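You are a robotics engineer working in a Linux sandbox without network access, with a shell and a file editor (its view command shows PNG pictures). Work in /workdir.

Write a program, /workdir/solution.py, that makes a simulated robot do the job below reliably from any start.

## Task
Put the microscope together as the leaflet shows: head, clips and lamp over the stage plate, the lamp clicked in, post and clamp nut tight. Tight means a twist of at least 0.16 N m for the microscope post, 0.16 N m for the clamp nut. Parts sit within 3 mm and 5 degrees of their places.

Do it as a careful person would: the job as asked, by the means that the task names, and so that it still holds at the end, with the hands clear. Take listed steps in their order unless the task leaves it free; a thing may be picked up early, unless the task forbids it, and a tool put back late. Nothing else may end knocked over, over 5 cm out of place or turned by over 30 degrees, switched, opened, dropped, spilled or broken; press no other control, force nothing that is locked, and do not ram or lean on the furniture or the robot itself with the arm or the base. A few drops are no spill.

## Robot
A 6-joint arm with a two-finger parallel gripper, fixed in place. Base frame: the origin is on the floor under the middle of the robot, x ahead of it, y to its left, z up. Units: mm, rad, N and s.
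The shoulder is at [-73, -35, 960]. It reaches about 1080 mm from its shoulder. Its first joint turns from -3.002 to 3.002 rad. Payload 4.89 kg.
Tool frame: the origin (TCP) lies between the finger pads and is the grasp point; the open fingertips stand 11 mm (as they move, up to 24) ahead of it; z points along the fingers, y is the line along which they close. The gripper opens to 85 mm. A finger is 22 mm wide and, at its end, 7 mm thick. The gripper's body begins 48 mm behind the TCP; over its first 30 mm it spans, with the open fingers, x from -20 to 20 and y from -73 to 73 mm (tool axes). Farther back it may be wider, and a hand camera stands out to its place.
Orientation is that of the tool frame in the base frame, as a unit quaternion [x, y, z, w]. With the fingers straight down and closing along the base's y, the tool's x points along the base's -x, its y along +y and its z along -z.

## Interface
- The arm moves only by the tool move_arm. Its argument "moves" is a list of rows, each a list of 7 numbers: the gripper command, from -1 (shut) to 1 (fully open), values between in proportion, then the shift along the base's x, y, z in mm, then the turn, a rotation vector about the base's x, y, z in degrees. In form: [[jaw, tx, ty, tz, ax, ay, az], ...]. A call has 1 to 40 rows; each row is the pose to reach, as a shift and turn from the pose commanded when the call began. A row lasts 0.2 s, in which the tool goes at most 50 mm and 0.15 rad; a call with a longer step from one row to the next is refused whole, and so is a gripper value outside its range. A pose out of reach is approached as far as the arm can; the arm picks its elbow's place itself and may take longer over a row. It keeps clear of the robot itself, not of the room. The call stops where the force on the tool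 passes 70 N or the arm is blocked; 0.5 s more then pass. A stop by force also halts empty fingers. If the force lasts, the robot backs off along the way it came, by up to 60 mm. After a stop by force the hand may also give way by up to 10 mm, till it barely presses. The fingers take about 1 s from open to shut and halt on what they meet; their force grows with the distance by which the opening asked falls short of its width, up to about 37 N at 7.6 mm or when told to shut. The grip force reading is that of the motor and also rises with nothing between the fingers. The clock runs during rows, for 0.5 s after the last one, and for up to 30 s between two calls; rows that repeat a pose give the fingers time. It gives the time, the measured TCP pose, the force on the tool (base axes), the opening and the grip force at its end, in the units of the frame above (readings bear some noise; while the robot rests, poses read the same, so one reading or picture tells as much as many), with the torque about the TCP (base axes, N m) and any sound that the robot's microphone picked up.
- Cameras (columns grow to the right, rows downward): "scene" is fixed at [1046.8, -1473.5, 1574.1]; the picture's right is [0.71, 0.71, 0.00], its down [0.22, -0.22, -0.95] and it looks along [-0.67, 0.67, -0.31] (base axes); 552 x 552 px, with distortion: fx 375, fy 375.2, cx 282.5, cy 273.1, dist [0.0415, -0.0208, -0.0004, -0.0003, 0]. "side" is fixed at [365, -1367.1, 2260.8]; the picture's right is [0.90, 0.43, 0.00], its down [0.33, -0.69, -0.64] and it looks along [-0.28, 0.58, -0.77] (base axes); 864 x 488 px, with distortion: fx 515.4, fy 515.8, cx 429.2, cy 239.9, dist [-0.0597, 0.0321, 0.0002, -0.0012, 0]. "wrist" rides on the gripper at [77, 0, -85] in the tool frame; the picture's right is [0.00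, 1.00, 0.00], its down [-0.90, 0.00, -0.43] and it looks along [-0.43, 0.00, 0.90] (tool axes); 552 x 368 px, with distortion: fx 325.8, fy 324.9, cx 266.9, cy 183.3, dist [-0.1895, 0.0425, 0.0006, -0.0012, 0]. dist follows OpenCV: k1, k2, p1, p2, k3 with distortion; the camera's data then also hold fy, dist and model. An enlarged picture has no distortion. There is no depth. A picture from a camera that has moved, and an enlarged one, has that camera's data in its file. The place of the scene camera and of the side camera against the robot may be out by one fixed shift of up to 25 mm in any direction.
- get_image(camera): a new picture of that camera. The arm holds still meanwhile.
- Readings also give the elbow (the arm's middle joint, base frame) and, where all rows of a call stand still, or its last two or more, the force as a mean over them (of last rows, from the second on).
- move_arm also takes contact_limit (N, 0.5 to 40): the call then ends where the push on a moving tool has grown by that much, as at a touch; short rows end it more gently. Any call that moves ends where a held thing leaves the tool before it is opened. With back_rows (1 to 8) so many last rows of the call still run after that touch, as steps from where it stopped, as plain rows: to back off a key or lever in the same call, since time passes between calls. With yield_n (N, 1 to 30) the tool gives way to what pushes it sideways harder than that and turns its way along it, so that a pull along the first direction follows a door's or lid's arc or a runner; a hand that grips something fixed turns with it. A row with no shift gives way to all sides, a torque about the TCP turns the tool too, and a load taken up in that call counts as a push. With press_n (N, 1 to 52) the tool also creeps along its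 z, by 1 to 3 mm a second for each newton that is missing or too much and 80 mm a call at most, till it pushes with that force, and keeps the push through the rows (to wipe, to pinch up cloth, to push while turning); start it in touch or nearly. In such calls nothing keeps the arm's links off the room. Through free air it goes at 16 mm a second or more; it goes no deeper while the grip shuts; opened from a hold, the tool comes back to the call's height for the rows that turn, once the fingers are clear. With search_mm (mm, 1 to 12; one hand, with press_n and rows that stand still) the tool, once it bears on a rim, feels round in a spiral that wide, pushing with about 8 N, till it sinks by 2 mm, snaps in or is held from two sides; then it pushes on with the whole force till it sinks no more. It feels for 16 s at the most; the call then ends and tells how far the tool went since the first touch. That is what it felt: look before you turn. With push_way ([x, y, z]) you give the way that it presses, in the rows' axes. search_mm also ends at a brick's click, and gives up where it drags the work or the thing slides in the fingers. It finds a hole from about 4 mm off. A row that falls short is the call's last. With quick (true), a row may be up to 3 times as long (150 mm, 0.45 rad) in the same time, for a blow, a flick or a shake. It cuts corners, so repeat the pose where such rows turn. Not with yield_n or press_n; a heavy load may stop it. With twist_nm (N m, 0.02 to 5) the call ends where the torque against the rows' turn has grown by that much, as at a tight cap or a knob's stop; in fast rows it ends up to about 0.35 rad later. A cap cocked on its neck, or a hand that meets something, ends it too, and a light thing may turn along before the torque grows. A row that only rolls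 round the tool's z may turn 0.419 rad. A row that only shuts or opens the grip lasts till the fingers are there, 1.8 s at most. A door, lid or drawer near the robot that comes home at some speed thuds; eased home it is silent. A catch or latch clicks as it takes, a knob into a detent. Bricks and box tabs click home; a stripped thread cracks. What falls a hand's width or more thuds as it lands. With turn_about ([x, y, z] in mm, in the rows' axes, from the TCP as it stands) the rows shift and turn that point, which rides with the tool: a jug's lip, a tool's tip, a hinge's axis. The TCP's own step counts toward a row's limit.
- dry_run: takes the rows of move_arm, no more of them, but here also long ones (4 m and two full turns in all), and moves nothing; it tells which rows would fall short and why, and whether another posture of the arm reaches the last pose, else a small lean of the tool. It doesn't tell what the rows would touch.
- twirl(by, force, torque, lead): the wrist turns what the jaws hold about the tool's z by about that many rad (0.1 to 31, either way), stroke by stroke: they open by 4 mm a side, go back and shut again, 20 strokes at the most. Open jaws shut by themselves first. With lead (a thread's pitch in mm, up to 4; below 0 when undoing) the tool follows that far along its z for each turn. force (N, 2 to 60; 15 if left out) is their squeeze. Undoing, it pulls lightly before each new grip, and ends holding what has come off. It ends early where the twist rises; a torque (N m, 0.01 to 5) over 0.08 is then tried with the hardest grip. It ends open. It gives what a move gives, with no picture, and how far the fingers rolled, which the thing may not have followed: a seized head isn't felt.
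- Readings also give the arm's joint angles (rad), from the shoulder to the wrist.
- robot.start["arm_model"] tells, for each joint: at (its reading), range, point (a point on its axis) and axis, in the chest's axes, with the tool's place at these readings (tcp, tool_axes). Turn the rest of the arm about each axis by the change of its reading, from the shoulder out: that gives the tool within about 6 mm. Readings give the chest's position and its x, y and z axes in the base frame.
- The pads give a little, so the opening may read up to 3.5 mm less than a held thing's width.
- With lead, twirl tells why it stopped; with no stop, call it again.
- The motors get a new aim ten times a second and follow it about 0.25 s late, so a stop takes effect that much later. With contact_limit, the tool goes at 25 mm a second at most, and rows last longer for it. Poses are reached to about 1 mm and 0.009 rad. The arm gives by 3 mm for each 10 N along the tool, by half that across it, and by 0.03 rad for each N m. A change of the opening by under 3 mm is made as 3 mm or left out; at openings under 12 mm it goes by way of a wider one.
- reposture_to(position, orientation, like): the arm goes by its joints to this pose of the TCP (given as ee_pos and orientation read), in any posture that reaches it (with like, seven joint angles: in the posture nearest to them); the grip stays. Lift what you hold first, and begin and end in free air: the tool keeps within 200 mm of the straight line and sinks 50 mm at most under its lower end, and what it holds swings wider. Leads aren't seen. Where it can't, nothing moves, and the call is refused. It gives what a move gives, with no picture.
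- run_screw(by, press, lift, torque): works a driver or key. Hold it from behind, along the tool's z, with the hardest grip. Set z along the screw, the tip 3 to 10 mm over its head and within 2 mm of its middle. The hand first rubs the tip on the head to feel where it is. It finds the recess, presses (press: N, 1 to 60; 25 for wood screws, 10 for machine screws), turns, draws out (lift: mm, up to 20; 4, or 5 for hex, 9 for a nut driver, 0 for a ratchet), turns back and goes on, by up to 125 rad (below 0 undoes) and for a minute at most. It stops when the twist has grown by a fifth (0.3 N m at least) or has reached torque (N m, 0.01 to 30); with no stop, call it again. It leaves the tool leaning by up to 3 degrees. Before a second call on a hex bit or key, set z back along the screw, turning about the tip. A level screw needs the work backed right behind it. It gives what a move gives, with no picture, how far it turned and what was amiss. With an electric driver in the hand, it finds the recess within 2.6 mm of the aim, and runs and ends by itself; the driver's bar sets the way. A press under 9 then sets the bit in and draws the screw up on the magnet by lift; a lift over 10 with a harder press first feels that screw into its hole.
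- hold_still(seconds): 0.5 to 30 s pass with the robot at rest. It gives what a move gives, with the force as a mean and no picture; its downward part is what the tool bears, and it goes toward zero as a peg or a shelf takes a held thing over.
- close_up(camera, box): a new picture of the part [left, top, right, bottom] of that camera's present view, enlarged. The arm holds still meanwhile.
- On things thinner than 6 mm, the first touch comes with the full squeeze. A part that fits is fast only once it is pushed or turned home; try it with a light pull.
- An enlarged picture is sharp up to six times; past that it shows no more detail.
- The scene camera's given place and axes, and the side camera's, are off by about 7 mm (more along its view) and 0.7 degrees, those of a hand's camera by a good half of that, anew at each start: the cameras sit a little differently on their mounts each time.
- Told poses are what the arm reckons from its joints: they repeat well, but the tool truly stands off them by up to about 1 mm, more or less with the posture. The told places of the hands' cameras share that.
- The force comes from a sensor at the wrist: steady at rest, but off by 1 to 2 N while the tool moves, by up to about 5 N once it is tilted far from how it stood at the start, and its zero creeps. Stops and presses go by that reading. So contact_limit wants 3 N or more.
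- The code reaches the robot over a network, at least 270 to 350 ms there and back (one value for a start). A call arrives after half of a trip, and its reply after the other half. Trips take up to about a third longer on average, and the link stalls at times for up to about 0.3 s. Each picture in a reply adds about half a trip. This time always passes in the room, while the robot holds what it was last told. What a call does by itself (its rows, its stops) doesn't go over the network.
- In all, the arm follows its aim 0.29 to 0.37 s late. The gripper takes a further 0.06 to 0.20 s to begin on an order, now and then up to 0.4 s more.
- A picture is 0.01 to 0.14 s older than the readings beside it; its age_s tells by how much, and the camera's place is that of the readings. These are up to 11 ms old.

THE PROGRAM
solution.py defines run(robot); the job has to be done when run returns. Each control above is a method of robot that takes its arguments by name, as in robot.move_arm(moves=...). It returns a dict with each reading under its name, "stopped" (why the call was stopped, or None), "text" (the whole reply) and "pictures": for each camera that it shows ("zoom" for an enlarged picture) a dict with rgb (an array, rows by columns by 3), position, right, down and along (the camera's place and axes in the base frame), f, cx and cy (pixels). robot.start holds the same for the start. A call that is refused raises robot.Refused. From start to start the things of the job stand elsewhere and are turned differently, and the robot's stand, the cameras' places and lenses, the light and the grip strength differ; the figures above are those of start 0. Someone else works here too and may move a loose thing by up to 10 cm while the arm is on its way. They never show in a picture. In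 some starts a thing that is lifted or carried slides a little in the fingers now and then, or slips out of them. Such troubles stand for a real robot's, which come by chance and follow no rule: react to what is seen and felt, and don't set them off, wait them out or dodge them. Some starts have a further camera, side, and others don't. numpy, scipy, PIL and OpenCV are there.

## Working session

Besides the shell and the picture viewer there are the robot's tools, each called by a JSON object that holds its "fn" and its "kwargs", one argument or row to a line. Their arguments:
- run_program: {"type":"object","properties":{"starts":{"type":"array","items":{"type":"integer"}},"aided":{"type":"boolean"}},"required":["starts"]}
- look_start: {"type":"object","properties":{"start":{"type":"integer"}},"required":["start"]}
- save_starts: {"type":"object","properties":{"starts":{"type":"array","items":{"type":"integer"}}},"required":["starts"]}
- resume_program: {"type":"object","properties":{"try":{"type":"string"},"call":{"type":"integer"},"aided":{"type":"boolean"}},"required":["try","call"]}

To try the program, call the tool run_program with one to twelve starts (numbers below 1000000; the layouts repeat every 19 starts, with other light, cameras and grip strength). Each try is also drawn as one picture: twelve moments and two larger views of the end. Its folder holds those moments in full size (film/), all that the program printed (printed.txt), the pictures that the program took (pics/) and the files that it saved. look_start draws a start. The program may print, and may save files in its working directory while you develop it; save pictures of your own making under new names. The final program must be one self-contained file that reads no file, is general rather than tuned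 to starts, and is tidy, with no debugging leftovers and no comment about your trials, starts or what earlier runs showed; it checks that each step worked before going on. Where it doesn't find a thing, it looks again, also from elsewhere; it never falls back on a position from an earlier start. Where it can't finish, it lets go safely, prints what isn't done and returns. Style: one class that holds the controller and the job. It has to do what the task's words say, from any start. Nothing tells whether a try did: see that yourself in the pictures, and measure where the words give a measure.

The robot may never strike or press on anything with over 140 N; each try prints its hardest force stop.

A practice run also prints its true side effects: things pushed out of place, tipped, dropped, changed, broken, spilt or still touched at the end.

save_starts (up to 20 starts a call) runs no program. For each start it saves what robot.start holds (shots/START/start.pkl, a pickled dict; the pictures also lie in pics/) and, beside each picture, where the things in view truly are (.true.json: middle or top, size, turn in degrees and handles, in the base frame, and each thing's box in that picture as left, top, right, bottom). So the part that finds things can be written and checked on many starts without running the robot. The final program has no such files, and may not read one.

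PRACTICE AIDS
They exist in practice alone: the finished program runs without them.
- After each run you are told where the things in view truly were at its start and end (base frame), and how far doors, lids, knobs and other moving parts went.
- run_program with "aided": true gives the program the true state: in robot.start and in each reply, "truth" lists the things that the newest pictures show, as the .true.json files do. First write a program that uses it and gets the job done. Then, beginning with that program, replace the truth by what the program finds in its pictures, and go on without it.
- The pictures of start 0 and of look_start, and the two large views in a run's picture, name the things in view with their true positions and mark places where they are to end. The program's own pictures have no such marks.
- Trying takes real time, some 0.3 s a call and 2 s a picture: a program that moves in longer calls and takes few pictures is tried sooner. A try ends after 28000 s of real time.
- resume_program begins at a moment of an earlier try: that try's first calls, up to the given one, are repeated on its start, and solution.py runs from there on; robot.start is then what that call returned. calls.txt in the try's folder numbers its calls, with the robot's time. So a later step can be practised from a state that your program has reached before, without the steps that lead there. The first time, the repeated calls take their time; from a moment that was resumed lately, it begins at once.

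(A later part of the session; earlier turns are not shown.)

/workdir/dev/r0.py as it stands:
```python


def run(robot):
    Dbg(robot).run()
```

```bash
cd /workdir/dev; ls; cat mk.sh; wc -l geo.py parts.py ctl_*.py dbg.py r0.py r10.py
```

```text
a1.py
a10.py
a11.py
a12.py
a13.py
a14.py
a15.py
a16.py
a17.py
a18.py
a19.py
a2.py
a20.py
a21.py
a22.py
a23.py
a24.py
a25.py
a26.py
a27.py
a28.py
a28b.py
a29.py
a3.py
a30.py
a31.py
a32.py
a33.py
a34.py
a35.py
a36.py
a37.py
a38.py
a39.py
a4.py
a40.py
a41.py
a5.py
a6.py
a7.py
a8.py
a9.py
bak
bak5
bak6
bak7
base.py
cal2.pkl
core.py
ctl_1.py
ctl_2.py
ctl_3.py
ctl_4.py
ctl_5.py
dbg.py
ds.sh
e1.py
e2.py
e3.py
ed.py
f1.py
f2.py
f3.py
f4.py
f5.py
fails.py
geo.py
lg.sh
mk.sh
mont.py
o1.txt
o2.txt
p1.py
parts.py
pr.sh
r0.py
r1.py
r10.py
r2.py
r3.py
r4.py
r5.py
r6.py
r7.py
r7a.py
r8.py
r8a.py
r9.py
sm.sh
t.py
things0.pkl
things1.pkl
things11.pkl
things15.pkl
things16.pkl
things3.pkl
things5.pkl
things6.pkl
things7.pkl
things9.pkl
tools.py
tw.sh
vw.py
cd /workdir/dev; cat geo.py parts.py ctl_*.py > core.py; cat core.py "$@" > ../solution.py
  317 geo.py
  201 parts.py
  170 ctl_1.py
   98 ctl_2.py
  239 ctl_3.py
  303 ctl_4.py
  308 ctl_5.py
   58 dbg.py
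    4 r0.py
   30 r10.py
 1728 total
```

```bash
cd /workdir/dev; cat geo.py parts.py
```

```text
import contextlib
import functools
import itertools

import cv2
import numpy as np
from scipy import ndimage
from scipy.spatial import KDTree
from scipy.spatial.transform import Rotation

X, Y, Z = np.eye(3)
OTHER, DARK, LIGHT, CHROME, STRAY_DARK = range(5)


def unit(v):
    v = np.asarray(v, float)
    return v / np.linalg.norm(v, axis=-1, keepdims=True)


def rotvec(v):
    return cv2.Rodrigues(np.asarray(v, float))[0]


def rot(axis, degrees):
    return rotvec(unit(axis) * np.radians(degrees))


def swing(a, b):
    """The least rotation that takes direction a to direction b."""
    a, b = unit(a), unit(b)
    axis = np.cross(a, b)
    if np.linalg.norm(axis) < 1e-9:
        axis = np.cross(a, Y if abs(a[1]) < 0.9 else X)
    return rotvec(unit(axis) * np.arccos(np.clip(a @ b, -1, 1)))


def turn_between(a, b):
    """Rotation vector (base axes) that takes rotation a to rotation b."""
    return Rotation.from_matrix(b[:3, :3] @ a[:3, :3].T).as_rotvec()


def pose(p=(0, 0, 0), R=None):
    T = np.eye(4)
    T[:3, 3] = p
    if R is not None:
        T[:3, :3] = R
    return T


def about(point, degrees):
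    """The turn about the upright through point."""
    return pose(point, rot(Z, degrees)) @ pose(-point)


def level(T):
    """T set upright by the least turn."""
    return pose(T[:3, 3], swing(T[:3, 2], Z) @ T[:3, :3])


def tilt_of(T):
    """The angle in degrees between the z of T and the upright."""
    return np.degrees(np.arccos(np.clip(T[2, 2], -1, 1)))


def inv(T):
    return pose(-T[:3, :3].T @ T[:3, 3], T[:3, :3].T)


def apply(T, points):
    return np.asarray(points, float) @ T[:3, :3].T + T[:3, 3]


def lathe(profile, colour, at=None, rims=(), limbs=()):
    """A turned shape from (radius, height) pairs, running counter-clockwise round the material.

    rims and limbs index the corners and sides whose outlines are sharp enough to measure by."""
    return dict(profile=np.array(profile, float), colour=colour, at=pose() if at is None else at,
                rims=rims, limbs=limbs)


def box(low, high, colour, at=None, edges=''):
    """A box; edges holds 't' for those round its top, 'b' its bottom and 'v' the upright ones."""
    return dict(low=np.array(low, float), high=np.array(high, float), colour=colour,
                at=pose() if at is None else at, edges=edges)


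def placed(shapes, T):
    return [dict(s, at=T @ s['at']) for s in shapes]


def circle(r, z, gap):
    a = np.linspace(0, 2 * np.pi, max(12, int(2 * np.pi * r / gap)), endpoint=False)
    return np.c_[r * np.cos(a), r * np.sin(a), np.full(len(a), z)]


def surface(shapes, gap=2.5):
    """Points about gap mm apart all over the shapes."""
    def spaced(a, b):
        return np.linspace(a, b, 2 + int(np.linalg.norm(b - a) / gap))

    clouds = []
    for s in shapes:
        if 'profile' in s:
            sides = zip(s['profile'], s['profile'][1:])
            points = np.vstack([circle(r, z, gap) for a, b in sides for r, z in spaced(a, b)])
        else:
            points = np.stack(np.meshgrid(*map(spaced, s['low'], s['high'])), axis=-1).reshape(-1, 3)
            points = points[np.any((points == s['low']) | (points == s['high']), axis=1)]
        clouds.append(apply(s['at'], points))
    points = np.vstack(clouds)
    return points[np.unique(np.round(points / (0.4 * gap)), axis=0, return_index=True)[1]]


def cast(shapes, eye, points):
    """First hit of the rays from eye through points: fraction of the way, and colour (-1: none)."""
    best = np.full(len(points), np.inf)
    colour = np.full(len(points), -1)
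    with np.errstate(all='ignore'):
        for s in shapes:
            R = s['at'][:3, :3]
            o = (eye - s['at'][:3, 3]) @ R
            d = (points - eye) @ R
            if 'profile' in s:
                (r0, z0), (r1, z1) = s['profile'][:-1].T[:, :, None], s['profile'][1:].T[:, :, None]
                z1 = np.where(z1 == z0, z0 + 0.01, z1)
                k = (r1 - r0) / (z1 - z0)
                ro = r0 + k * (o[2] - z0)
                a = d[:, 0] ** 2 + d[:, 1] ** 2 - (k * d[:, 2]) ** 2
                b = d[:, :2] @ o[:2] - k * ro * d[:, 2]
                root = np.sqrt(b * b - a * (o[:2] @ o[:2] - ro * ro))
                t = np.stack([(-b - root) / a, (-b + root) / a])
                u = (o[2] + t * d[:, 2] - z0) / (z1 - z0)
                t = np.where((u >= 0) & (u <= 1) & (t > 0), t, np.inf).min(axis=(0, 1))
            else:
                ta, tb = (s['low'] - o) / d, (s['high'] - o) / d
                near, far = np.minimum(ta, tb).max(axis=1), np.maximum(ta, tb).min(axis=1)
                t = np.where((near <= far) & (near > 0), near, np.inf)
            colour[t < best] = s['colour']
            best = np.minimum(best, t)
    return best, colour


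def outline(shapes, eye, gap, counts=None):
    """Points and tangents along the edges and limbs of shapes, about gap mm apart, as seen from eye."""
    points, tangents = [], []

    def line(a, b, T):
        n = max(2, int(np.linalg.norm(b - a) / gap))
        points.append(apply(T, a + np.outer((np.arange(n) + 1) / (n + 1), b - a)))
        tangents.append(np.tile(T[:3, :3] @ unit(b - a), (n, 1)))

    for s in shapes:
        T = s['at']
        if 'profile' in s:
            o = (eye - T[:3, 3]) @ T[:3, :3]
            for i in s['rims']:
                rim = circle(*s['profile'][i], gap)
                points.append(apply(T, rim))
                tangents.append(unit(np.cross(Z, rim)) @ T[:3, :3].T)
            for i in s['limbs']:
                (r0, z0), (r1, z1) = s['profile'][i:i + 2]
                c = (r0 + (r1 - r0) * (o[2] - z0) / (z1 - z0)) / (np.hypot(o[0], o[1]) + 1e-9)
                if abs(c) < 0.9:
                    for a in np.arctan2(o[1], o[0]) + np.array([1, -1]) * np.arccos(c):
                        e = np.array([np.cos(a), np.sin(a), 0])
                        line(e * r0 + Z * z0, e * r1 + Z * z1, T)
        else:
            (x0, y0, z0), (x1, y1, z1) = s['low'], s['high']
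            ring = np.array([[x0, y0, 0], [x1, y0, 0], [x1, y1, 0], [x0, y1, 0], [x0, y0, 0]])
            for a, b in zip(ring, ring[1:]):
                for kind, p, q in (('t', a + Z * z1, b + Z * z1), ('b', a + Z * z0, b + Z * z0),
                                   ('v', a + Z * z0, a + Z * z1)):
                    if kind in s['edges']:
                        line(p, q, T)
    if not points:
        return np.zeros((0, 3)), np.zeros((0, 3))
    return np.vstack(points), np.vstack(tangents)


def project(view, points):
    c = (points - view['T'][:3, 3]) @ view['T'][:3, :3]
    return c[..., :2] / np.maximum(c[..., 2:], 1.0) * view['f'] + view['c']


def sample(image, uv):
    """Bilinear values of image at the pixel places uv (rows, columns, 2)."""
    return cv2.remap(image, uv.astype(np.float32), None, cv2.INTER_LINEAR, borderMode=cv2.BORDER_REPLICATE)


def seen_edges(view, shapes, others, gap):
    """The visible outline points of shapes, with their pixels and unit normals in the picture."""
    eye = view['T'][:3, 3]
    points, tangents = outline(shapes, eye, gap)
    uv = project(view, points)
    h, w = view['image'].shape[:2]
    keep = (uv[:, 0] > 4) & (uv[:, 0] < w - 5) & (uv[:, 1] > 4) & (uv[:, 1] < h - 5)
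    keep &= (1 - cast(shapes + others, eye, points)[0]) * np.linalg.norm(points - eye, axis=1) < 0.8
    along = unit(project(view, points + 0.2 * tangents) - uv + 1e-9)
    return points[keep], uv[keep], np.c_[-along[:, 1], along[:, 0]][keep]


def edge_offsets(view, uv, normal, reach):
    """Signed distance in pixels to the nearest clear edge along each normal, and its strength."""
    steps = np.arange(-np.ceil(reach) - 2, np.ceil(reach) + 2.1, 0.5)
    across = uv[:, None] + steps[None, :, None] * normal[:, None]
    side = np.c_[normal[:, 1], -normal[:, 0]][:, None] * 1.5
    values = sum(sample(view['image'], across + k * side) for k in (-1, 0, 1)) / 3
    slope = np.linalg.norm(values[:, 4:] - values[:, :-4], axis=2) / 2
    steps = steps[3:-3]
    left, mid, right = slope[:, :-2], slope[:, 1:-1], slope[:, 2:]
    merit = ((mid >= left) & (mid > right)) * np.sqrt(np.minimum(mid, 25)) * np.exp(-(steps / reach) ** 2)
    rows, i = np.arange(len(uv)), merit.argmax(axis=1)
    left, mid, right = left[rows, i], mid[rows, i], right[rows, i]
    fine = np.clip(0.5 * (left - right) / (left - 2 * mid + right - 1e-6), -0.5, 0.5)
    return steps[i] + 0.5 * fine, mid * (merit[rows, i] > 0)


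def fit(shapes, T, views, others=(), reaches=(2.5, 1.6, 1.0, 0.6, 0.4, 0.3), slack=(5, 5, 5, 5, 5, 5),
        axes=np.eye(3), pivot=(0, 0, 0), wobble=0.3, camera=None):
    """Refines the pose T till the outlines of shapes lie on the edges in the views.

    slack is how far T may be off, in mm along and degrees about axes; wobble how far each view's
    place may be. With camera (the mount's error so far) that is refined too. Returns the pose,
    the share of the outline that found an edge, the mount's error, and each view's own shift."""
    prior = np.r_[slack[:3], np.radians(slack[3:]), [10, 10, 15], np.radians([1, 1, 1]), [wobble] * 3 * len(views)]
    prior = 1 / prior ** 2
    total, support = np.zeros(len(prior)), 0.0
    for reach in reaches:
        centre, rows, offsets, weights, scales = apply(T, pivot), [], [], [], []
        for i, view in enumerate(views):
            at = view['T'] if camera is None else view['told'] @ camera
            view = dict(view, T=pose(total[12 + 3 * i:15 + 3 * i]) @ at)
            px = view['f'] / np.linalg.norm(centre - at[:3, 3])
            hidden = list(others) + view.get('hand', [])
            points, uv, normal = seen_edges(view, placed(shapes, T), hidden, max(0.7, 3 / px))
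            if len(points) < 5:
                continue
            offset, strength = edge_offsets(view, uv, normal, max(1.6, reach * px))
            c = apply(inv(view['T']), points)
            slope = np.c_[normal, -np.sum(normal * c[:, :2], axis=1) / c[:, 2]] * view['f'] / c[:, 2:]
            world = slope @ at[:3, :3].T
            row = np.zeros((len(points), len(prior)))
            row[:, :6] = np.c_[world @ axes, np.cross(points - centre, world) @ axes]
            if camera is not None:
                row[:, 6:12] = -np.c_[slope, np.cross(c, slope)]
            row[:, 12 + 3 * i:15 + 3 * i] = -world
            rows.append(row)
            offsets.append(offset)
            weights.append(np.clip((strength - 1.2) / 4, 0, 1))
            scales.append(np.tile([max(0.6, 0.4 * reach * px), max(1.0, 0.25 * px)], (len(points), 1)))
        if not rows:
            return T, 0.0, camera, total[12:].reshape(-1, 3)
        J, offset, weight, scale = np.vstack(rows), np.concatenate(offsets), np.concatenate(weights), np.vstack(scales)
        step = np.zeros(len(prior))
        for _ in range(6):
            w = weight / (1 + ((offset - J @ step) / scale[:, 0]) ** 2) ** 2 / scale[:, 0] ** 2 / 3
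            step = np.linalg.solve((J.T * w) @ J + np.diag(prior), (J.T * w) @ offset - prior * total)
        total += step
        support = float(np.mean(weight * (np.abs(offset - J @ step) < scale[:, 1])))
        T = pose(centre + axes @ step[:3], rotvec(axes @ step[3:6])) @ pose(-centre) @ T
        if camera is not None:
            camera = camera @ pose(step[6:9], rotvec(step[9:12]))
    return T, support, camera, total[12:].reshape(-1, 3)


def from_above(view, image, height, low, high, cell):
    """The image laid onto a level plane; rows run along y and columns along x."""
    x, y = np.meshgrid(np.arange(low[0], high[0], cell), np.arange(low[1], high[1], cell))
    uv = project(view, np.dstack([x, y, np.full(x.shape, height)]))
    return cv2.remap(image, uv.astype(np.float32), None, cv2.INTER_LINEAR)


def probes(shapes, count=50):
    """Three groups of (x, y, z, colour) rows: points on top of, all over and just beside the shapes."""
    cloud, eye = surface(shapes), 1e4 * Z
    x, y = np.meshgrid(*(np.arange(cloud[:, i].min() - 6, cloud[:, i].max() + 6) for i in (0, 1)))
    share, colour = (a.reshape(x.shape) for a in cast(shapes, eye, np.c_[x.ravel(), y.ravel(), 0 * x.ravel()]))
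    distance, nearest = ndimage.distance_transform_edt(colour < 0, return_indices=True)
    plain = STRAY_DARK if np.all(colour <= DARK) else CHROME
    table = np.dstack([x, y, 1e4 * (1 - share[tuple(nearest)]), np.where(colour < 0, plain, colour)])
    top, beside = table[ndimage.binary_erosion(colour > OTHER)], table[(distance > 3) & (distance < 5)]
    matt = [s for s in shapes if s['colour'] in (DARK, LIGHT)]
    body = np.pad(surface(matt), ((0, 0), (0, 1)), constant_values=OTHER) if matt else top
    return [rows[np.random.default_rng(0).permutation(len(rows))[:count]] for rows in (top, body, beside)]


def sweep(views, shapes, rests, area, size, cell=2.0):
    """Scored poses on the level area of this size at which the colours in the views suit the shapes."""
    pad = int(80 / cell)
    columns, rows = (int(length / cell) for length in size)
    x, y = np.meshgrid(*(cell * (np.arange(-pad, n + pad) - n / 2) for n in (columns, rows)))

    @functools.cache
    def layer(colour, storey):
        points = apply(area, np.dstack([x, y, np.full(x.shape, 3.0 * storey)]))
        seen = np.array([sample(v['classes'][colour], project(v, points)) for v in views])
        return np.where(np.isfinite(seen).sum(axis=0) > 1, np.fmin.reduce(seen), 0)

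    def match(group, R):
        shifts = np.round(group[:, :3] @ R.T / [cell, cell, 3]).astype(int) + [pad, pad, 0]
        return sum(layer(colour, storey)[j:j + rows, i:i + columns]
                   for (i, j, storey), colour in zip(shifts, group[:, 3])) / len(group)

    found = []
    for k, rest in enumerate(rests):
        top, body, beside = probes(placed(shapes, rest))
        for R in (rot(Z, yaw) for yaw in range(0, 360, 6)):
            score = np.sqrt(match(top, R)) * match(body, R) * (1 - 0.65 * match(beside, R))
            for j, i in np.argwhere((score > 0.36) & (score == ndimage.maximum_filter(score, 9))):
                place = [x[j + pad, i + pad], y[j + pad, i + pad], 0]
                found.append((float(score[j, i]) * (0.9 if k else 1.0), area @ pose(place, R) @ rest))
    return found


def corners_of(boxes):
    """All corners of boxes given by their low and high ones."""
    return boxes[:, np.array(list(np.ndindex(2, 2, 2))), np.arange(3)].reshape(-1, 3)


def along(a, b):
    """A frame at a whose z points to b."""
    return pose(a, swing(Z, np.subtract(b, a)))


def rod(a, b, profile, colour, **marks):
    """A lathe shape along the line from a to b; profile is a function of the length."""
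    return lathe(profile(np.linalg.norm(np.subtract(b, a))), colour, along(a, b), **marks)


def disc(x, y, radius, z=0.05):
    return lathe([(radius, z), (0, z)], OTHER, pose([x, y, 0]), rims=[0])


def cup(x, y, outer, inner, height):
    return lathe([(outer, 0), (outer, height), (inner, height), (inner, 0)], OTHER, pose([x, y, 0]),
                 rims=[1, 2], limbs=[0])


def rounded_box(low, high, r, colour):
    low, high = np.array(low, float), np.array(high, float)
    corners = [np.array(c) for c in itertools.product(*zip(low + r, high - r))]
    return [box(low + r * (1 - axis), high - r * (1 - axis), colour) for axis in (X, Y, Z)] + [
        rod(a, b, lambda n: [(r, 0), (r, n)], colour, limbs=[0])
        for a, b in itertools.combinations(corners, 2) if np.sum(a != b) == 1]


def tray(*holders):
    corners = [(137.3, 102.3, 5.5), (-137.3, 102.3, 5.5), (-137.3, -102.3, 5.5), (137.3, -102.3, 5.5)]
    rim = [rod(a, b, lambda n: [(2.5, 0), (2.5, n)], OTHER) for a, b in zip(corners, corners[1:] + corners)]
    return list(holders) + rim


def resting(kind, R, lift=0.0):
    """The pose of a part that lies turned by R, centred over the origin, lift above the floor."""
    cloud = CLOUDS[kind] @ R.T
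    low, high = cloud.min(axis=0), cloud.max(axis=0)
    return pose([*-(low + high)[:2] / 2, lift - low[2]], R)


LAMP_HOLDER = (-65, 60, 13)
FLIP_ANGLE = 84  # the tilt at which an overturned clip is brought down to be righted
PITCH = 1.25
SNUG, ENOUGH = 0.075, 0.185  # twists in N m: where fast turning ends, and the least that counts as tight
TIGHT = {'post': 0.37, 'nut': 0.225}  # the aims; the post's is higher so that the nut does not turn it
TRAY_OUTLINE = [box([-141, -106, 2], [141, 106, 2], OTHER, edges='t')]
TUBES = [pose([x, -13.6, 99.4], rot(X, 25)) for x in (-28, 28)]
NECK = [(0, 0, 27), (0, 0, 42.7), (0, -2.8, 52.9), (0, -9.8, 57.7), (0, -18.9, 53.1)]
BULB = [(0, -17.5, 53), (0, -25.5, 42.1)]
SHAPES = {
    'stand-tray': tray(cup(62, -30, 6.5, 2.1, 13), cup(109, -30, 6.5, 2.1, 13), cup(5, 54.5, 17.5, 13.6, 10),
                       box([65, 27, 0], [105, 67, 7], OTHER)),
    'optics-tray': tray(cup(-65, 60, 10.4, 3.1, 13), cup(55, 35, 27.6, 23.6, 12)),
    'foot': [box([-60, -85, -22], [60, 85, 0], LIGHT, edges='t'),
             disc(0, -25, 29.4), disc(21, 14, 2.1), disc(-21, 14, 2.1), disc(44, 22, 5.4, 0.2),
             lathe([(16, 0), (16, 4), (3.9, 4)], LIGHT, pose([0, 58, 0]), rims=[1]),
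             lathe([(3.9, 4), (3.9, 15.5), (0, 15.5)], CHROME, pose([0, 58, 0]), limbs=[0])],
    'plate': [lathe([(0, 0), (28.3, 0), (29, 0.7), (29, 7), (28.7, 7.3), (0, 7.3)], DARK, rims=[2, 4])],
    'clip': [lathe([(0, -10), (1.9, -10), (1.9, 0), (6, 0), (6, 11.5), (5, 12.6)], CHROME, rims=[3, 5], limbs=[1, 3]),
             lathe([(5, 12.6), (0, 12.6)], LIGHT),
             box([-4, -44, 2.8], [4, -5, 3.6], LIGHT, edges='t')],
    'lamp': [lathe([(0, 0), (9, 0), (9, 24.8), (5.1, 29.6), (0, 29.6)], DARK, rims=[1, 2], limbs=[1, 2]),
             lathe([(0, -10), (2.9, -10), (2.9, 0)], CHROME, limbs=[1]),
             rod(*BULB, lambda n: [(0, 0), (4, 0), (6.4, 3.7), (6.4, n), (0, n)], DARK, rims=[3], limbs=[1, 2])]
    + [rod(a, b, lambda n: [(0, 0), (2.7, 0), (2.7, n), (0, n)], CHROME, limbs=[1]) for a, b in zip(NECK, NECK[1:])],
    'post': [lathe([(0, 0), (13, 0), (13, 70), (10, 70), (10, 118.5), (8, 120.7), (3.9, 120.7), (3.9, 133), (0, 133)],
                   CHROME, rims=[2, 3, 4, 5, 7], limbs=[1, 3, 6])],
    'ring': [lathe([(10.3, 0.8), (18, 0.8), (18, 11.3), (10.3, 11.3), (10.3, 0.8)], DARK, rims=[0, 1, 2, 3], limbs=[1])],
    'arm': [lathe([(10.2, 0), (18, 0), (18, 40), (10.2, 40), (10.2, 0)], LIGHT, rims=[1, 2, 3], limbs=[1]),
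            lathe([(23.3, 9), (29.5, 9), (29.5, 26), (24.5, 26), (23.3, 25), (23.3, 9)], LIGHT, pose([0, -83, 0]),
                  rims=[0, 1, 2, 3], limbs=[1]),
            box([-14, -48.8, 2], [14, -12, 39.7], LIGHT, edges='t'), box([-11, -57, 10], [11, -48.8, 25], LIGHT)]
    + [lathe([(0, 14.3), (12.5, 14.3), (12.5, 26.6), (7, 28.6), (0, 28.6)], DARK, pose([0, -34, 21.5], rot(Y, a)),
             rims=[1, 2, 3], limbs=[1]) for a in (-90, 90)],
    'nut': [lathe([(0, 12), (4.9, 12), (4.9, 0.7), (15.1, 0.7), (15.1, 12), (14.6, 12), (14.6, 15.8), (8, 17.5), (0, 18)],
                  DARK, rims=[2, 3, 6], limbs=[3])],
    'head': [lathe([(0, 0), (21.7, 0), (22.7, 1), (22.7, 38)], DARK, rims=[2], limbs=[2])]
    + rounded_box([-44, -25, 38], [44, 25, 72.3], 4, LIGHT)
    + [lathe([(14.5, -38), (14.5, 0), (12, 0), (11.6, -0.5), (11.6, -22), (0, -22)], DARK, at, rims=[1, 2], limbs=[0])
       for at in TUBES],
    'eyepiece': [lathe([(0, 0.5), (11.2, 0.5), (11.2, 20)], CHROME, rims=[1], limbs=[1]),
                 lathe([(11.2, 20), (14.3, 20), (14.3, 25.6), (14.3, 27.8), (14.3, 41.5), (12.9, 44), (8.5, 44)], DARK,
                       rims=[1, 2, 3, 5, 6], limbs=[1, 3]),
                 lathe([(8.5, 44), (0, 44)], OTHER)],
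}
CLOUDS = {kind: surface(shapes) for kind, shapes in SHAPES.items()}
MIDDLES = {kind: (cloud.min(axis=0) + cloud.max(axis=0)) / 2 for kind, cloud in CLOUDS.items()}
RADII = {kind: np.linalg.norm(cloud - MIDDLES[kind], axis=1).max() for kind, cloud in CLOUDS.items()}
UPRIGHT = np.eye(3)
RESTS = {kind: [resting(kind, *way) for way in ways] for kind, ways in {
    'head': [(rot(X, tilt),) for tilt in (0, -90, 88, -123.5, 155)] + [(rot(Y, tilt),) for tilt in (90, -90, 62.5, -62.5)],
    'arm': [(UPRIGHT,), (rot(Y, 90),), (rot(Y, -90),), (rot(X, 180),)],
    'plate': [(UPRIGHT, 7), (UPRIGHT,)],
    'post': [(UPRIGHT,), (rot(X, 90),)],
    'eyepiece': [(UPRIGHT,), (rot(X, 180),), (rot(X, 90),)],
    'ring': [(UPRIGHT,)],
    'nut': [(UPRIGHT,), (rot(X, 180),), (rot(X, 90),)],
    'lamp': [(UPRIGHT, 3), (rot(Y, 90) @ rot(Z, 6),), (rot(Y, -90) @ rot(Z, -6),)],
    'clip': [(UPRIGHT, 3), (rot(X, 16),), (rot(X, 168),), (rot(Y, 90),), (rot(Y, -90),)],
}.items()}
# A part tilted by more than this many degrees is set down in one of these poses, to tip into a better rest.
TOPPLES = {'clip': (60, [resting('clip', rot(Y, tilt), 1) for tilt in (156, -156)]),
           'arm': (135, [resting('arm', rot(X, 65), 1)])}
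# Where a part may be gripped: a frame on the part, from and to which height on that frame's z, how wide the part is
# there, and the directions of the closing line (degrees about z, from the frame's y; LEVEL for the level ones).
LEVEL = None
GRIPS = {
    'plate': [(pose(), 0.5, 7, 58, [0])],
    'clip': [(pose(), 0, 12, 12, [90, 270]), (pose(), 4, 12, 12, [0, 180])],
    'lamp': [(pose(), 0, 24.8, 18, [90, 270, 6, -6, 174, 186, LEVEL]), (pose(), 30.5, 43, 5.4, [6, -6, 174, 186, LEVEL])],
    'post': [(pose(), 85, 118, 20, [0]), (pose(), 35, 70, 26, [0])],
    'ring': [(pose(), 0.5, 11.5, 36, [0])],
    'arm': [(pose(-15.4 * Y), 27, 40, 66.8, [0, 180])],
    'nut': [(pose(), 1, 15, 30, [0])],
    'head': [(pose(), 42, 69, 50, [0, 180]), (pose(), 4, 27, 45.4, [90, 270])],
    'eyepiece': [(pose(), 22, 42, 28.6, [0])],
}
# Further grips, good enough to move a part that lies badly but not to fit it.
MAKESHIFTS = {
    'plate': [(pose(3.6 * Z, rot(X, 90)), 14, 28, 7.3, [0, 180])],
    'clip': [(pose(), -9.5, -0.5, 3.8, [0, 90, 180, 270, LEVEL]), (pose(3.2 * Z, rot(X, 90)), 18, 44, 0.8, [0, 180])],
    'lamp': [(along(*BULB), 3.7, 13.5, 12.8, [LEVEL])]
    + [(along(a, b), 0, 9, 5.4, [LEVEL]) for a, b in zip(NECK[1:], NECK[2:])],
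    'post': [(pose(), 3, 35, 26, [0]), (pose(), 122, 133, 7.8, [0])],
    'ring': [(pose(6 * Z, rot(X, 90)), 10.5, 18, 10.5, [0, 180])],
    'arm': [(pose(), 1, 39, 36, [90, 270, LEVEL]), (pose(-83 * Y), 9, 26, 59, [90, 270, LEVEL])],
    'nut': [(pose(9.3 * Z, rot(X, 90)), -8, 8, 17.3, [0, 180])],
    'head': [(tube, -24, -1, 29, [90, 270, LEVEL]) for tube in TUBES],
    'eyepiece': [(pose(), 1, 19, 22.4, [0])],
}
# The leaflet's steps: the part, what it goes onto, its place there, and how far it goes in.
STEPS = {
    'plate': ('foot', pose([0, -25, -3.5]), 4),
    'clip 1': ('foot', pose([-21, 14, 0]), 10),
    'clip 2': ('foot', pose([21, 14, 0]), 10),
    'lamp': ('foot', pose([44, 22, 0], rot(Z, -43.1)), 10),
    'post': ('foot', pose([0, 58, 4]), 12),
    'ring': ('foot', pose([0, 58, 74]), 64),
    'arm': ('foot', pose([0, 58, 86]), 52),
    'nut': ('foot', pose([0, 58, 126.5]), 12),
    'head': ('arm', pose([0, -83, -12]), 38),
    'eyepiece 1': ('head', TUBES[0] @ pose([0, 0, -20]), 20),
    'eyepiece 2': ('head', TUBES[1] @ pose([0, 0, -20]), 20),
}
ROUND = ('plate', 'post', 'ring', 'nut', 'eyepiece')
TRAYS = ('stand-tray', 'optics-tray')
SCREWED = ('post', 'nut')
FASTENED = ('lamp', 'post', 'nut')
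SHORT = {'plate': 0.8, 'lamp': 1.0, 'post': 5.4, 'nut': 7.4}  # how far above its place a part is first borne
EASY, HARD = 7.5, 15  # the most that a move may cost: as a rule, and as a last resort
HEAD_PLAY = 0.6  # degrees about the post that the head goes before the arm follows
PLATE_DROP = 3.0  # the plate's recess leaves too little to grip, so it is let go above its place
PARTS = ('head', 'arm', 'plate', 'post', 'eyepiece 1', 'eyepiece 2', 'ring', 'nut', 'lamp', 'clip 1', 'clip 2')


def kind_of(name):
    return name.split()[0]


def floor_rests(kind):
    """The rests of a part that need no holder."""
    return [rest for rest in RESTS[kind] if apply(rest, CLOUDS[kind])[:, 2].min() < 1]


def any_rests(kind):
    """Poses of a part with any side up, as when it leans on something."""
    if kind in ROUND:
        return [resting(kind, rot(X, tilt)) for tilt in range(0, 91 if kind in ('plate', 'ring') else 181, 10)]
    return [resting(kind, rot(X, tilt) @ rot(Z, way)) for tilt in range(0, 181, 18)
            for way in np.linspace(0, 360, 1 + int(19 * np.sin(np.radians(tilt))), endpoint=False)]


def apart(kind, a, b):
    """How far two poses of a part differ, in mm and in degrees; a round part may be turned about its axis."""
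    middle = MIDDLES[kind]
    cosine = a[:3, 2] @ b[:3, 2] if kind in ROUND else (np.trace(a[:3, :3].T @ b[:3, :3]) - 1) / 2
    return np.linalg.norm(apply(a, middle) - apply(b, middle)), np.degrees(np.arccos(np.clip(cosine, -1, 1)))


def spins(kind, T):
    """The poses that a part at T can't be told from; for a round part, the first has its y level."""
    if kind not in ROUND:
        return [T]
    start = np.degrees(np.arctan2(T[2, 1], T[2, 0]))
    return [T @ pose(R=rot(Z, start + turn)) for turn in range(0, 360, 20)]


def grip_cost(grip, depth):
    """How poor a grip is when the fingertips go this far past the part's axis: by the length that the pads hold."""
    held = 0.5 * np.count_nonzero(grip['strip'] < depth - 0.7)
    return 14 / held + 6 / max(grip['width'], 2) if held >= 2 else np.inf


class Trouble(Exception):
    """A step that did not go as it should; the greater its weight, the less often it is tried again."""

    def __init__(self, what, weight=1):
        super().__init__(what)
        self.weight = weight
```

```bash
cd /workdir/dev; cat ctl_1.py ctl_2.py
```

```text
CAMERA_MOUNT = pose([77, 0, -85], Rotation.from_matrix([[0, -0.9028, -0.43], [1, 0, 0], [0, -0.43, 0.9028]]).as_matrix())
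DOWN = np.diag([-1.0, 1.0, -1.0])
BENCH_GUESS = 740.0
WRIST_RADIUS = 62.0
LEAFLET_DISTANCE = 160.0  # from the middle of the foot to the leaflet that stands behind it


def tip(width):
    """How far the fingertips stand ahead of the TCP at this opening."""
    return 24.3 - 57.15 * (1 - np.sqrt(1 - ((width / 2 - 5.87) / 57.15) ** 2))


def hand_boxes(width):
    """The fingers, links, body and camera as boxes (low and high corners) in the tool frame."""
    h, t = width / 2, tip(width)
    side = np.array([[[-11, h, t - 7], [11, h + 8, t]], [[-11, h, t - 38], [11, h + 13, t - 7]],
                     [[-19, h, t - 60], [19, h + 32, t - 38]], [[-20, 0, -90], [20, max(h + 32, 68), -50]]])
    other = np.stack([side[:, 0], side[:, 1]], axis=1)
    other[:, :, 1] = -side[:, ::-1, 1]
    return np.vstack([side, other, [[[-52, -42, -150], [40, 42, -70]], [[40, -17, -125], [104, 17, -78]],
                                    [[-45, -45, -300], [45, 45, -150]]]])


class MicroscopeJob:
    """Controls the arm and assembles the microscope."""

    def __init__(self, robot):
        self.robot = robot
        model = robot.start['arm_model']
        points = np.array(model['point']) + robot.start['chest position']
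        side = unit(model['axis'][1])
        flat = points - np.outer(points @ side, side)
        self.shoulder = points[0]
        self.side_offset = (points[6] - points[0]) @ side
        self.upper_arm = np.linalg.norm(flat[3] - flat[1])
        self.forearm = np.linalg.norm(flat[4] - flat[3])
        tcp, axes = np.array(model['tcp']) + robot.start['chest position'], np.array(model['tool_axes'])
        self.hand_length = (tcp - points[5]) @ axes[2]
        self.wrist_length = (points[4] - points[6]) @ unit(model['axis'][5])
        self.roll_limit = model['range'][6][1]
        self.lens = robot.start['pictures']['wrist']
        self.camera_error = pose()
        self.jaw, self.held_width = 1.0, 0.0
        self.things, self.done, self.held, self.grasp = {}, [], None, pose()
        self.views, self.last_seen, self.fastened = {}, {}, set()
        self.corrections = dict.fromkeys(STEPS, 0)
        self.failed_grips, self.doubtful, self.jolted = [], [], False
        self.seen_grasp, self.free_force = (pose(), 0.0), np.zeros(3)
        self.floor, self.white = BENCH_GUESS, np.ones(3)
        self.take(robot.start)

    # ---------------------------------------------------------------- arm

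    def take(self, reply):
        self.reply = reply
        self.tool = pose(reply['ee_pos'], Rotation.from_quat(reply['orientation']).as_matrix())
        self.force = np.array(reply['contact_force'], float)
        self.width = float(reply['gripper_width'])

    def command(self, control, **arguments):
        """Calls one of the robot's controls, and notices a click or a lost part."""
        try:
            self.take(control(**arguments))
        except self.robot.Refused as refusal:
            raise Trouble(f'the robot refused a move ({refusal})') from None
        if self.held == 'lamp' and 'snap' in self.reply['text']:
            self.fastened.add('lamp')
        if self.held and ('left the tool' in self.reply['text']
                          or self.width < min(self.held_width - 3, 0.6 * self.held_width)):
            name, self.held = self.held, None
            self.last_seen[name] = apply(self.tool @ self.grasp, MIDDLES[kind_of(name)])
            del self.things[name]
            self.set_jaws(max(60, self.held_width + 10))
            raise Trouble('it slipped out of the fingers')

    def posture(self, T):
        """Elbow-up posture for the tool pose T: the angles that orient the tool, the wrist's
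        joints and the reach to spare in mm (negative where T can't be taken)."""
        z = T[:3, 2]
        wrist = T[:3, 3] - self.hand_length * z
        r = wrist - self.shoulder
        pan = np.arctan2(r[1], r[0]) - np.arcsin(min(1.0, self.side_offset / np.hypot(r[0], r[1])))
        out, side = np.array([np.cos(pan), np.sin(pan), 0]), np.array([-np.sin(pan), np.cos(pan), 0])
        axis = unit(np.cross(side, z))
        inner = wrist + self.wrist_length * axis
        span = np.hypot((inner - self.shoulder) @ out, inner[2] - self.shoulder[2])
        roll = np.arctan2(-axis @ T[:3, 1], axis @ T[:3, 0])
        angles = np.array([pan, np.arctan2(axis[2], -axis @ out), np.arccos(side @ z), roll])
        spare = min(self.upper_arm + self.forearm - 8 - span, span - 240, 300 * (self.roll_limit - 0.12 - abs(roll)))
        return angles, np.array([wrist, inner, inner - self.side_offset * side]), spare

    @staticmethod
    def orientation(angles):
        pan, pitch, yaw, roll = angles
        out, side = np.array([np.cos(pan), np.sin(pan), 0]), np.array([-np.sin(pan), np.cos(pan), 0])
        axis = -out * np.cos(pitch) + Z * np.sin(pitch)
        z = side * np.cos(yaw) + np.cross(axis, side) * np.sin(yaw)
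        x = axis * np.cos(roll) + np.cross(z, axis) * np.sin(roll)
        return np.c_[x, np.cross(z, x), z]

    def between(self, a, b, step=40.0, turn=0.13):
        """Poses from a (left out) to b on a straight line, turning the way the wrist's range allows."""
        qa, qb = self.posture(a)[0], self.posture(b)[0]
        n = int(max(1, np.ceil(np.linalg.norm(b[:3, 3] - a[:3, 3]) / step),
                    np.ceil(np.linalg.norm(turn_between(a, b)) / turn), np.ceil(abs(qb[3] - qa[3]) / turn)))
        while True:
            way = [pose(a[:3, 3] + (b[:3, 3] - a[:3, 3]) * k / n, self.orientation(qa + (qb - qa) * k / n))
                   for k in range(1, n + 1)]
            if max(np.linalg.norm(turn_between(p, q)) for p, q in zip([a] + way, way)) <= 1.1 * turn:
                return way
            n += 1 + n // 8

    def follow(self, way, settle=2, **options):
        """Runs through these tool poses; False if a call was stopped."""
        way = list(way) + [way[-1]] * settle
        origin = self.tool
        for first in range(0, len(way), 40):
            part = way[first:first + 40]
            rows = [[self.jaw, *(T[:3, 3] - origin[:3, 3]), *np.degrees(turn_between(origin, T))] for T in part]
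            self.command(self.robot.move_arm, moves=[[float(v) for v in row] for row in rows], **options)
            origin = part[-1]
            if self.reply['stopped'] or np.linalg.norm(self.tool[:3, 3] - origin[:3, 3]) > 15:
                return False
        return True

    def move(self, T, step=40.0, turn=0.13, **options):
        return self.follow(self.between(self.tool, T, step, turn), **options)

    def set_jaws(self, width):
        self.jaw = float(np.clip(width / 42.5 - 1, -1, 1))
        self.command(self.robot.move_arm, moves=[[self.jaw, 0, 0, 0, 0, 0, 0]] * 2)

    def press(self, axis, force, **options):
        """Pushes the held part against axis with this force."""
        rows = [[self.jaw, 0, 0, 0, 0, 0, 0]] * 8
        self.command(self.robot.move_arm, moves=rows, press_n=force, push_way=(-axis).tolist(), **options)

    def note(self, *a):
        pass

    # ---------------------------------------------------------------- pictures

    def picture(self, centre, radius):
        """An enlarged, undistorted wrist picture of the ball round centre."""
        lens = self.lens
        height, width = lens['rgb'].shape[:2]
        c = apply(inv(self.tool @ CAMERA_MOUNT @ self.camera_error), centre)
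        xy = c[:2] / c[2]
        r2 = xy @ xy
        u, v = xy * (1 + lens['dist'][0] * r2 + lens['dist'][1] * r2 * r2) * lens['f'] + [lens['cx'], lens['cy']]
        half = float(np.clip(lens['f'] * radius / c[2], height / 12, height / 2))
        wide = min(half * width / height, width / 2)
        u, v = np.clip(u, wide, width - wide), np.clip(v, half, height - half)
        shot = self.robot.close_up(camera='wrist', box=[int(u - wide), int(v - half), int(u + wide), int(v + half)])
        return self.make_view(shot['pictures']['zoom'])

    def make_view(self, shot):
        told = self.tool @ CAMERA_MOUNT
        image = cv2.GaussianBlur(np.asarray(shot['rgb'], np.float32), (0, 0), 0.9)
        return dict(image=image, told=told, T=told @ self.camera_error, f=shot['f'],
                    c=np.array([shot['cx'], shot['cy']]),
                    hand=[box(low, high, DARK, self.tool) for low, high in hand_boxes(self.width)[:8]])

    def viewpoint(self, centre, distance, heading, slant):
        """Tool pose whose camera sees centre above the fingers, looking slant degrees off the vertical."""
        R = rot(Z, heading) @ rot(Y, 15 - slant) @ DOWN
        eye = centre - distance * (R @ rot(Y, -15) @ Z)
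        return pose(eye - R @ CAMERA_MOUNT[:3, 3], R)

    # ---------------------------------------------------------------- finding the work

    def foot_in(self, view):
        """The foot's pose if this view shows it: a pale oblong of its size that bears its holes."""
        image = view['image']
        bright = image.sum(axis=2) > 0.55 * np.percentile(image.sum(axis=2), 98)
        low, cell, contours = view['T'][:2, 3] - 700, 2.0, []
        for warmth in (0.72, 0.8, 0.88, 0.96, 1.04, 1.12):
            pale = bright & (image[..., 0] > warmth * image[..., 1])
            plan = from_above(view, pale.astype(np.uint8), BENCH_GUESS + 22, low, low + 1400, cell)
            plan = cv2.morphologyEx(plan, cv2.MORPH_OPEN, np.ones((5, 5), np.uint8))
            contours += cv2.findContours(plan, cv2.RETR_EXTERNAL, cv2.CHAIN_APPROX_SIMPLE)[0]
        best = (None, 0.55)
        for contour in contours:
            centre, size, angle = cv2.minAreaRect(contour)
            short, long = sorted(np.array(size) * cell)
            if not (100 < short < 155 and 140 < long < 210):
                continue
            middle = np.r_[low + np.array(centre) * cell, BENCH_GUESS + 22]
            for flip, scale in itertools.product((0, 180), (1.0, 172 / long)):
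                eye = view['T'][:3, 3]
                T = pose(eye + (middle - eye) * scale, rot(Z, angle + flip + 90 * (size[0] > size[1])))
                T, support = fit(SHAPES['foot'], T, [view], reaches=(12, 8, 5, 3, 2, 1), slack=(20, 20, 20, 1, 1, 10))[:2]
                support *= fit(SHAPES['foot'][1:], T, [view], reaches=(1,), slack=[0.1] * 6)[1]
                if support > best[1] and abs(T[2, 3] - middle[2]) < 55:
                    best = (level(T), support)
        return best[0]

    def search_foot(self):
        """Sweeps the surroundings with the wrist camera, starting where the arm stands."""
        r = self.tool[:3, 3] - self.shoulder
        first = np.degrees(np.arctan2(r[1], r[0]))
        for radius, turn in itertools.product((500, 620), (0, -30, 30, -60, 60)):
            R = rot(Z, first + turn)
            T = pose(self.shoulder + R @ [radius, 0, 160], R @ rot(Y, -12) @ DOWN)
            if abs(first + turn) < 140 and self.move(T):
                foot = self.foot_in(self.picture(apply(T, [0, 0, 300]), 1000))
                if foot is not None:
                    return foot
        return None

    def calibrate(self):
        """Finds how the wrist camera sits on its mount, the foot's exact pose, and the light's colour."""
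        views = self.look(self.cloud('foot'), 7, 260, ['foot'])
        foot, support, self.camera_error, _ = fit(
            SHAPES['foot'], self.things['foot'], views, slack=(20, 20, 20, 0.01, 0.01, 5), camera=self.camera_error,
            reaches=(16, 12, 12, 8, 8, 5, 5, 3, 3, 2, 2, 1.2, 0.8, 0.5, 0.3, 0.3))
        self.things['foot'], self.floor = foot, foot[2, 3] - 22
        spots = apply(foot, [[[45, -40, 0], [-45, -40, 0], [-40, 40, 0], [0, 25, 0], [35, 50, 0]]])
        self.white = np.median([sample(v['image'], project(v, spots)) for v in views], axis=(0, 1, 2)) / [1, 0.97, 0.88]
        return support > 0.85

    def blueness(self, view):
        image = view['image'] / self.white
        return np.clip((image[..., 2] / (image[..., 1] + 0.002) - 1) / 0.3, 0, 1).astype(np.float32)

    def blue_patches(self, view):
        """The level poses of the tray-sized blue patches in a view."""
        low, cell = view['T'][:2, 3] - 900, 2.0
        plan = from_above(view, (self.blueness(view) > 0.5).astype(np.uint8), self.floor + 6, low, low + 1800, cell)
        plan = cv2.morphologyEx(plan, cv2.MORPH_OPEN, np.ones((2, 2)))
        found = []
        for contour in cv2.findContours(plan, cv2.RETR_EXTERNAL, cv2.CHAIN_APPROX_SIMPLE)[0]:
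            centre, size, angle = cv2.minAreaRect(contour)
            if 120 < min(size) * cell < 260 and max(size) * cell < 340:
                middle = [*(low + np.array(centre) * cell), self.floor + 4]
                found.append(pose(middle, rot(Z, angle + 90 * (size[0] < size[1]))))
        return found

    def fit_tray(self, patch, views):
        """Which tray a blue patch is, told by its holders, and its pose, taken from its outline."""
        guesses = [T for view in views for T in self.blue_patches(view) if np.linalg.norm((T - patch)[:3, 3]) < 100]
        blue = [dict(view, image=np.dstack([60 * self.blueness(view)] * 3)) for view in views]
        T = max((fit(TRAY_OUTLINE, T, blue, reaches=(10, 6, 4, 3), slack=(15, 15, 0.01, 0.01, 0.01, 5))
                 for T in guesses + [patch]), key=lambda found: found[1])[0]
        ways = [(kind, T @ pose(R=rot(Z, flip))) for kind in TRAYS for flip in (0, 180)]
        return max(ways, key=lambda way: fit(SHAPES[way[0]], way[1], views, reaches=(2, 1),
                                             slack=(1, 1, 0.1, 0.1, 0.1, 0.1))[1])

    def survey(self):
        """Looks over the trays beside the foot and finds the parts."""
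        areas = []
        for x in (0, -250, 250):
            overview = self.look(apply(self.things['foot'], [[x - 400, 0, 0], [x + 400, 0, 0]]), 1, 560)[0]
            for patch in self.blue_patches(overview):
                if all(np.linalg.norm((patch - area[1])[:3, 3]) > 150 for area in areas):
                    views = self.look(apply(patch, [[-120, -85, 0], [120, 85, 40]]), 3, 420)
                    kind, T = self.fit_tray(patch, views)
                    self.things[kind] = T
                    areas.append((views, T, (300, 230)))
            if len(areas) >= len(TRAYS):
                break
        for name in PARTS:
            T, score = self.recognise(name, areas, RESTS[kind_of(name)])
            self.note('survey', name, score, T)
            if score > 0.3:
                self.things[name] = T
```

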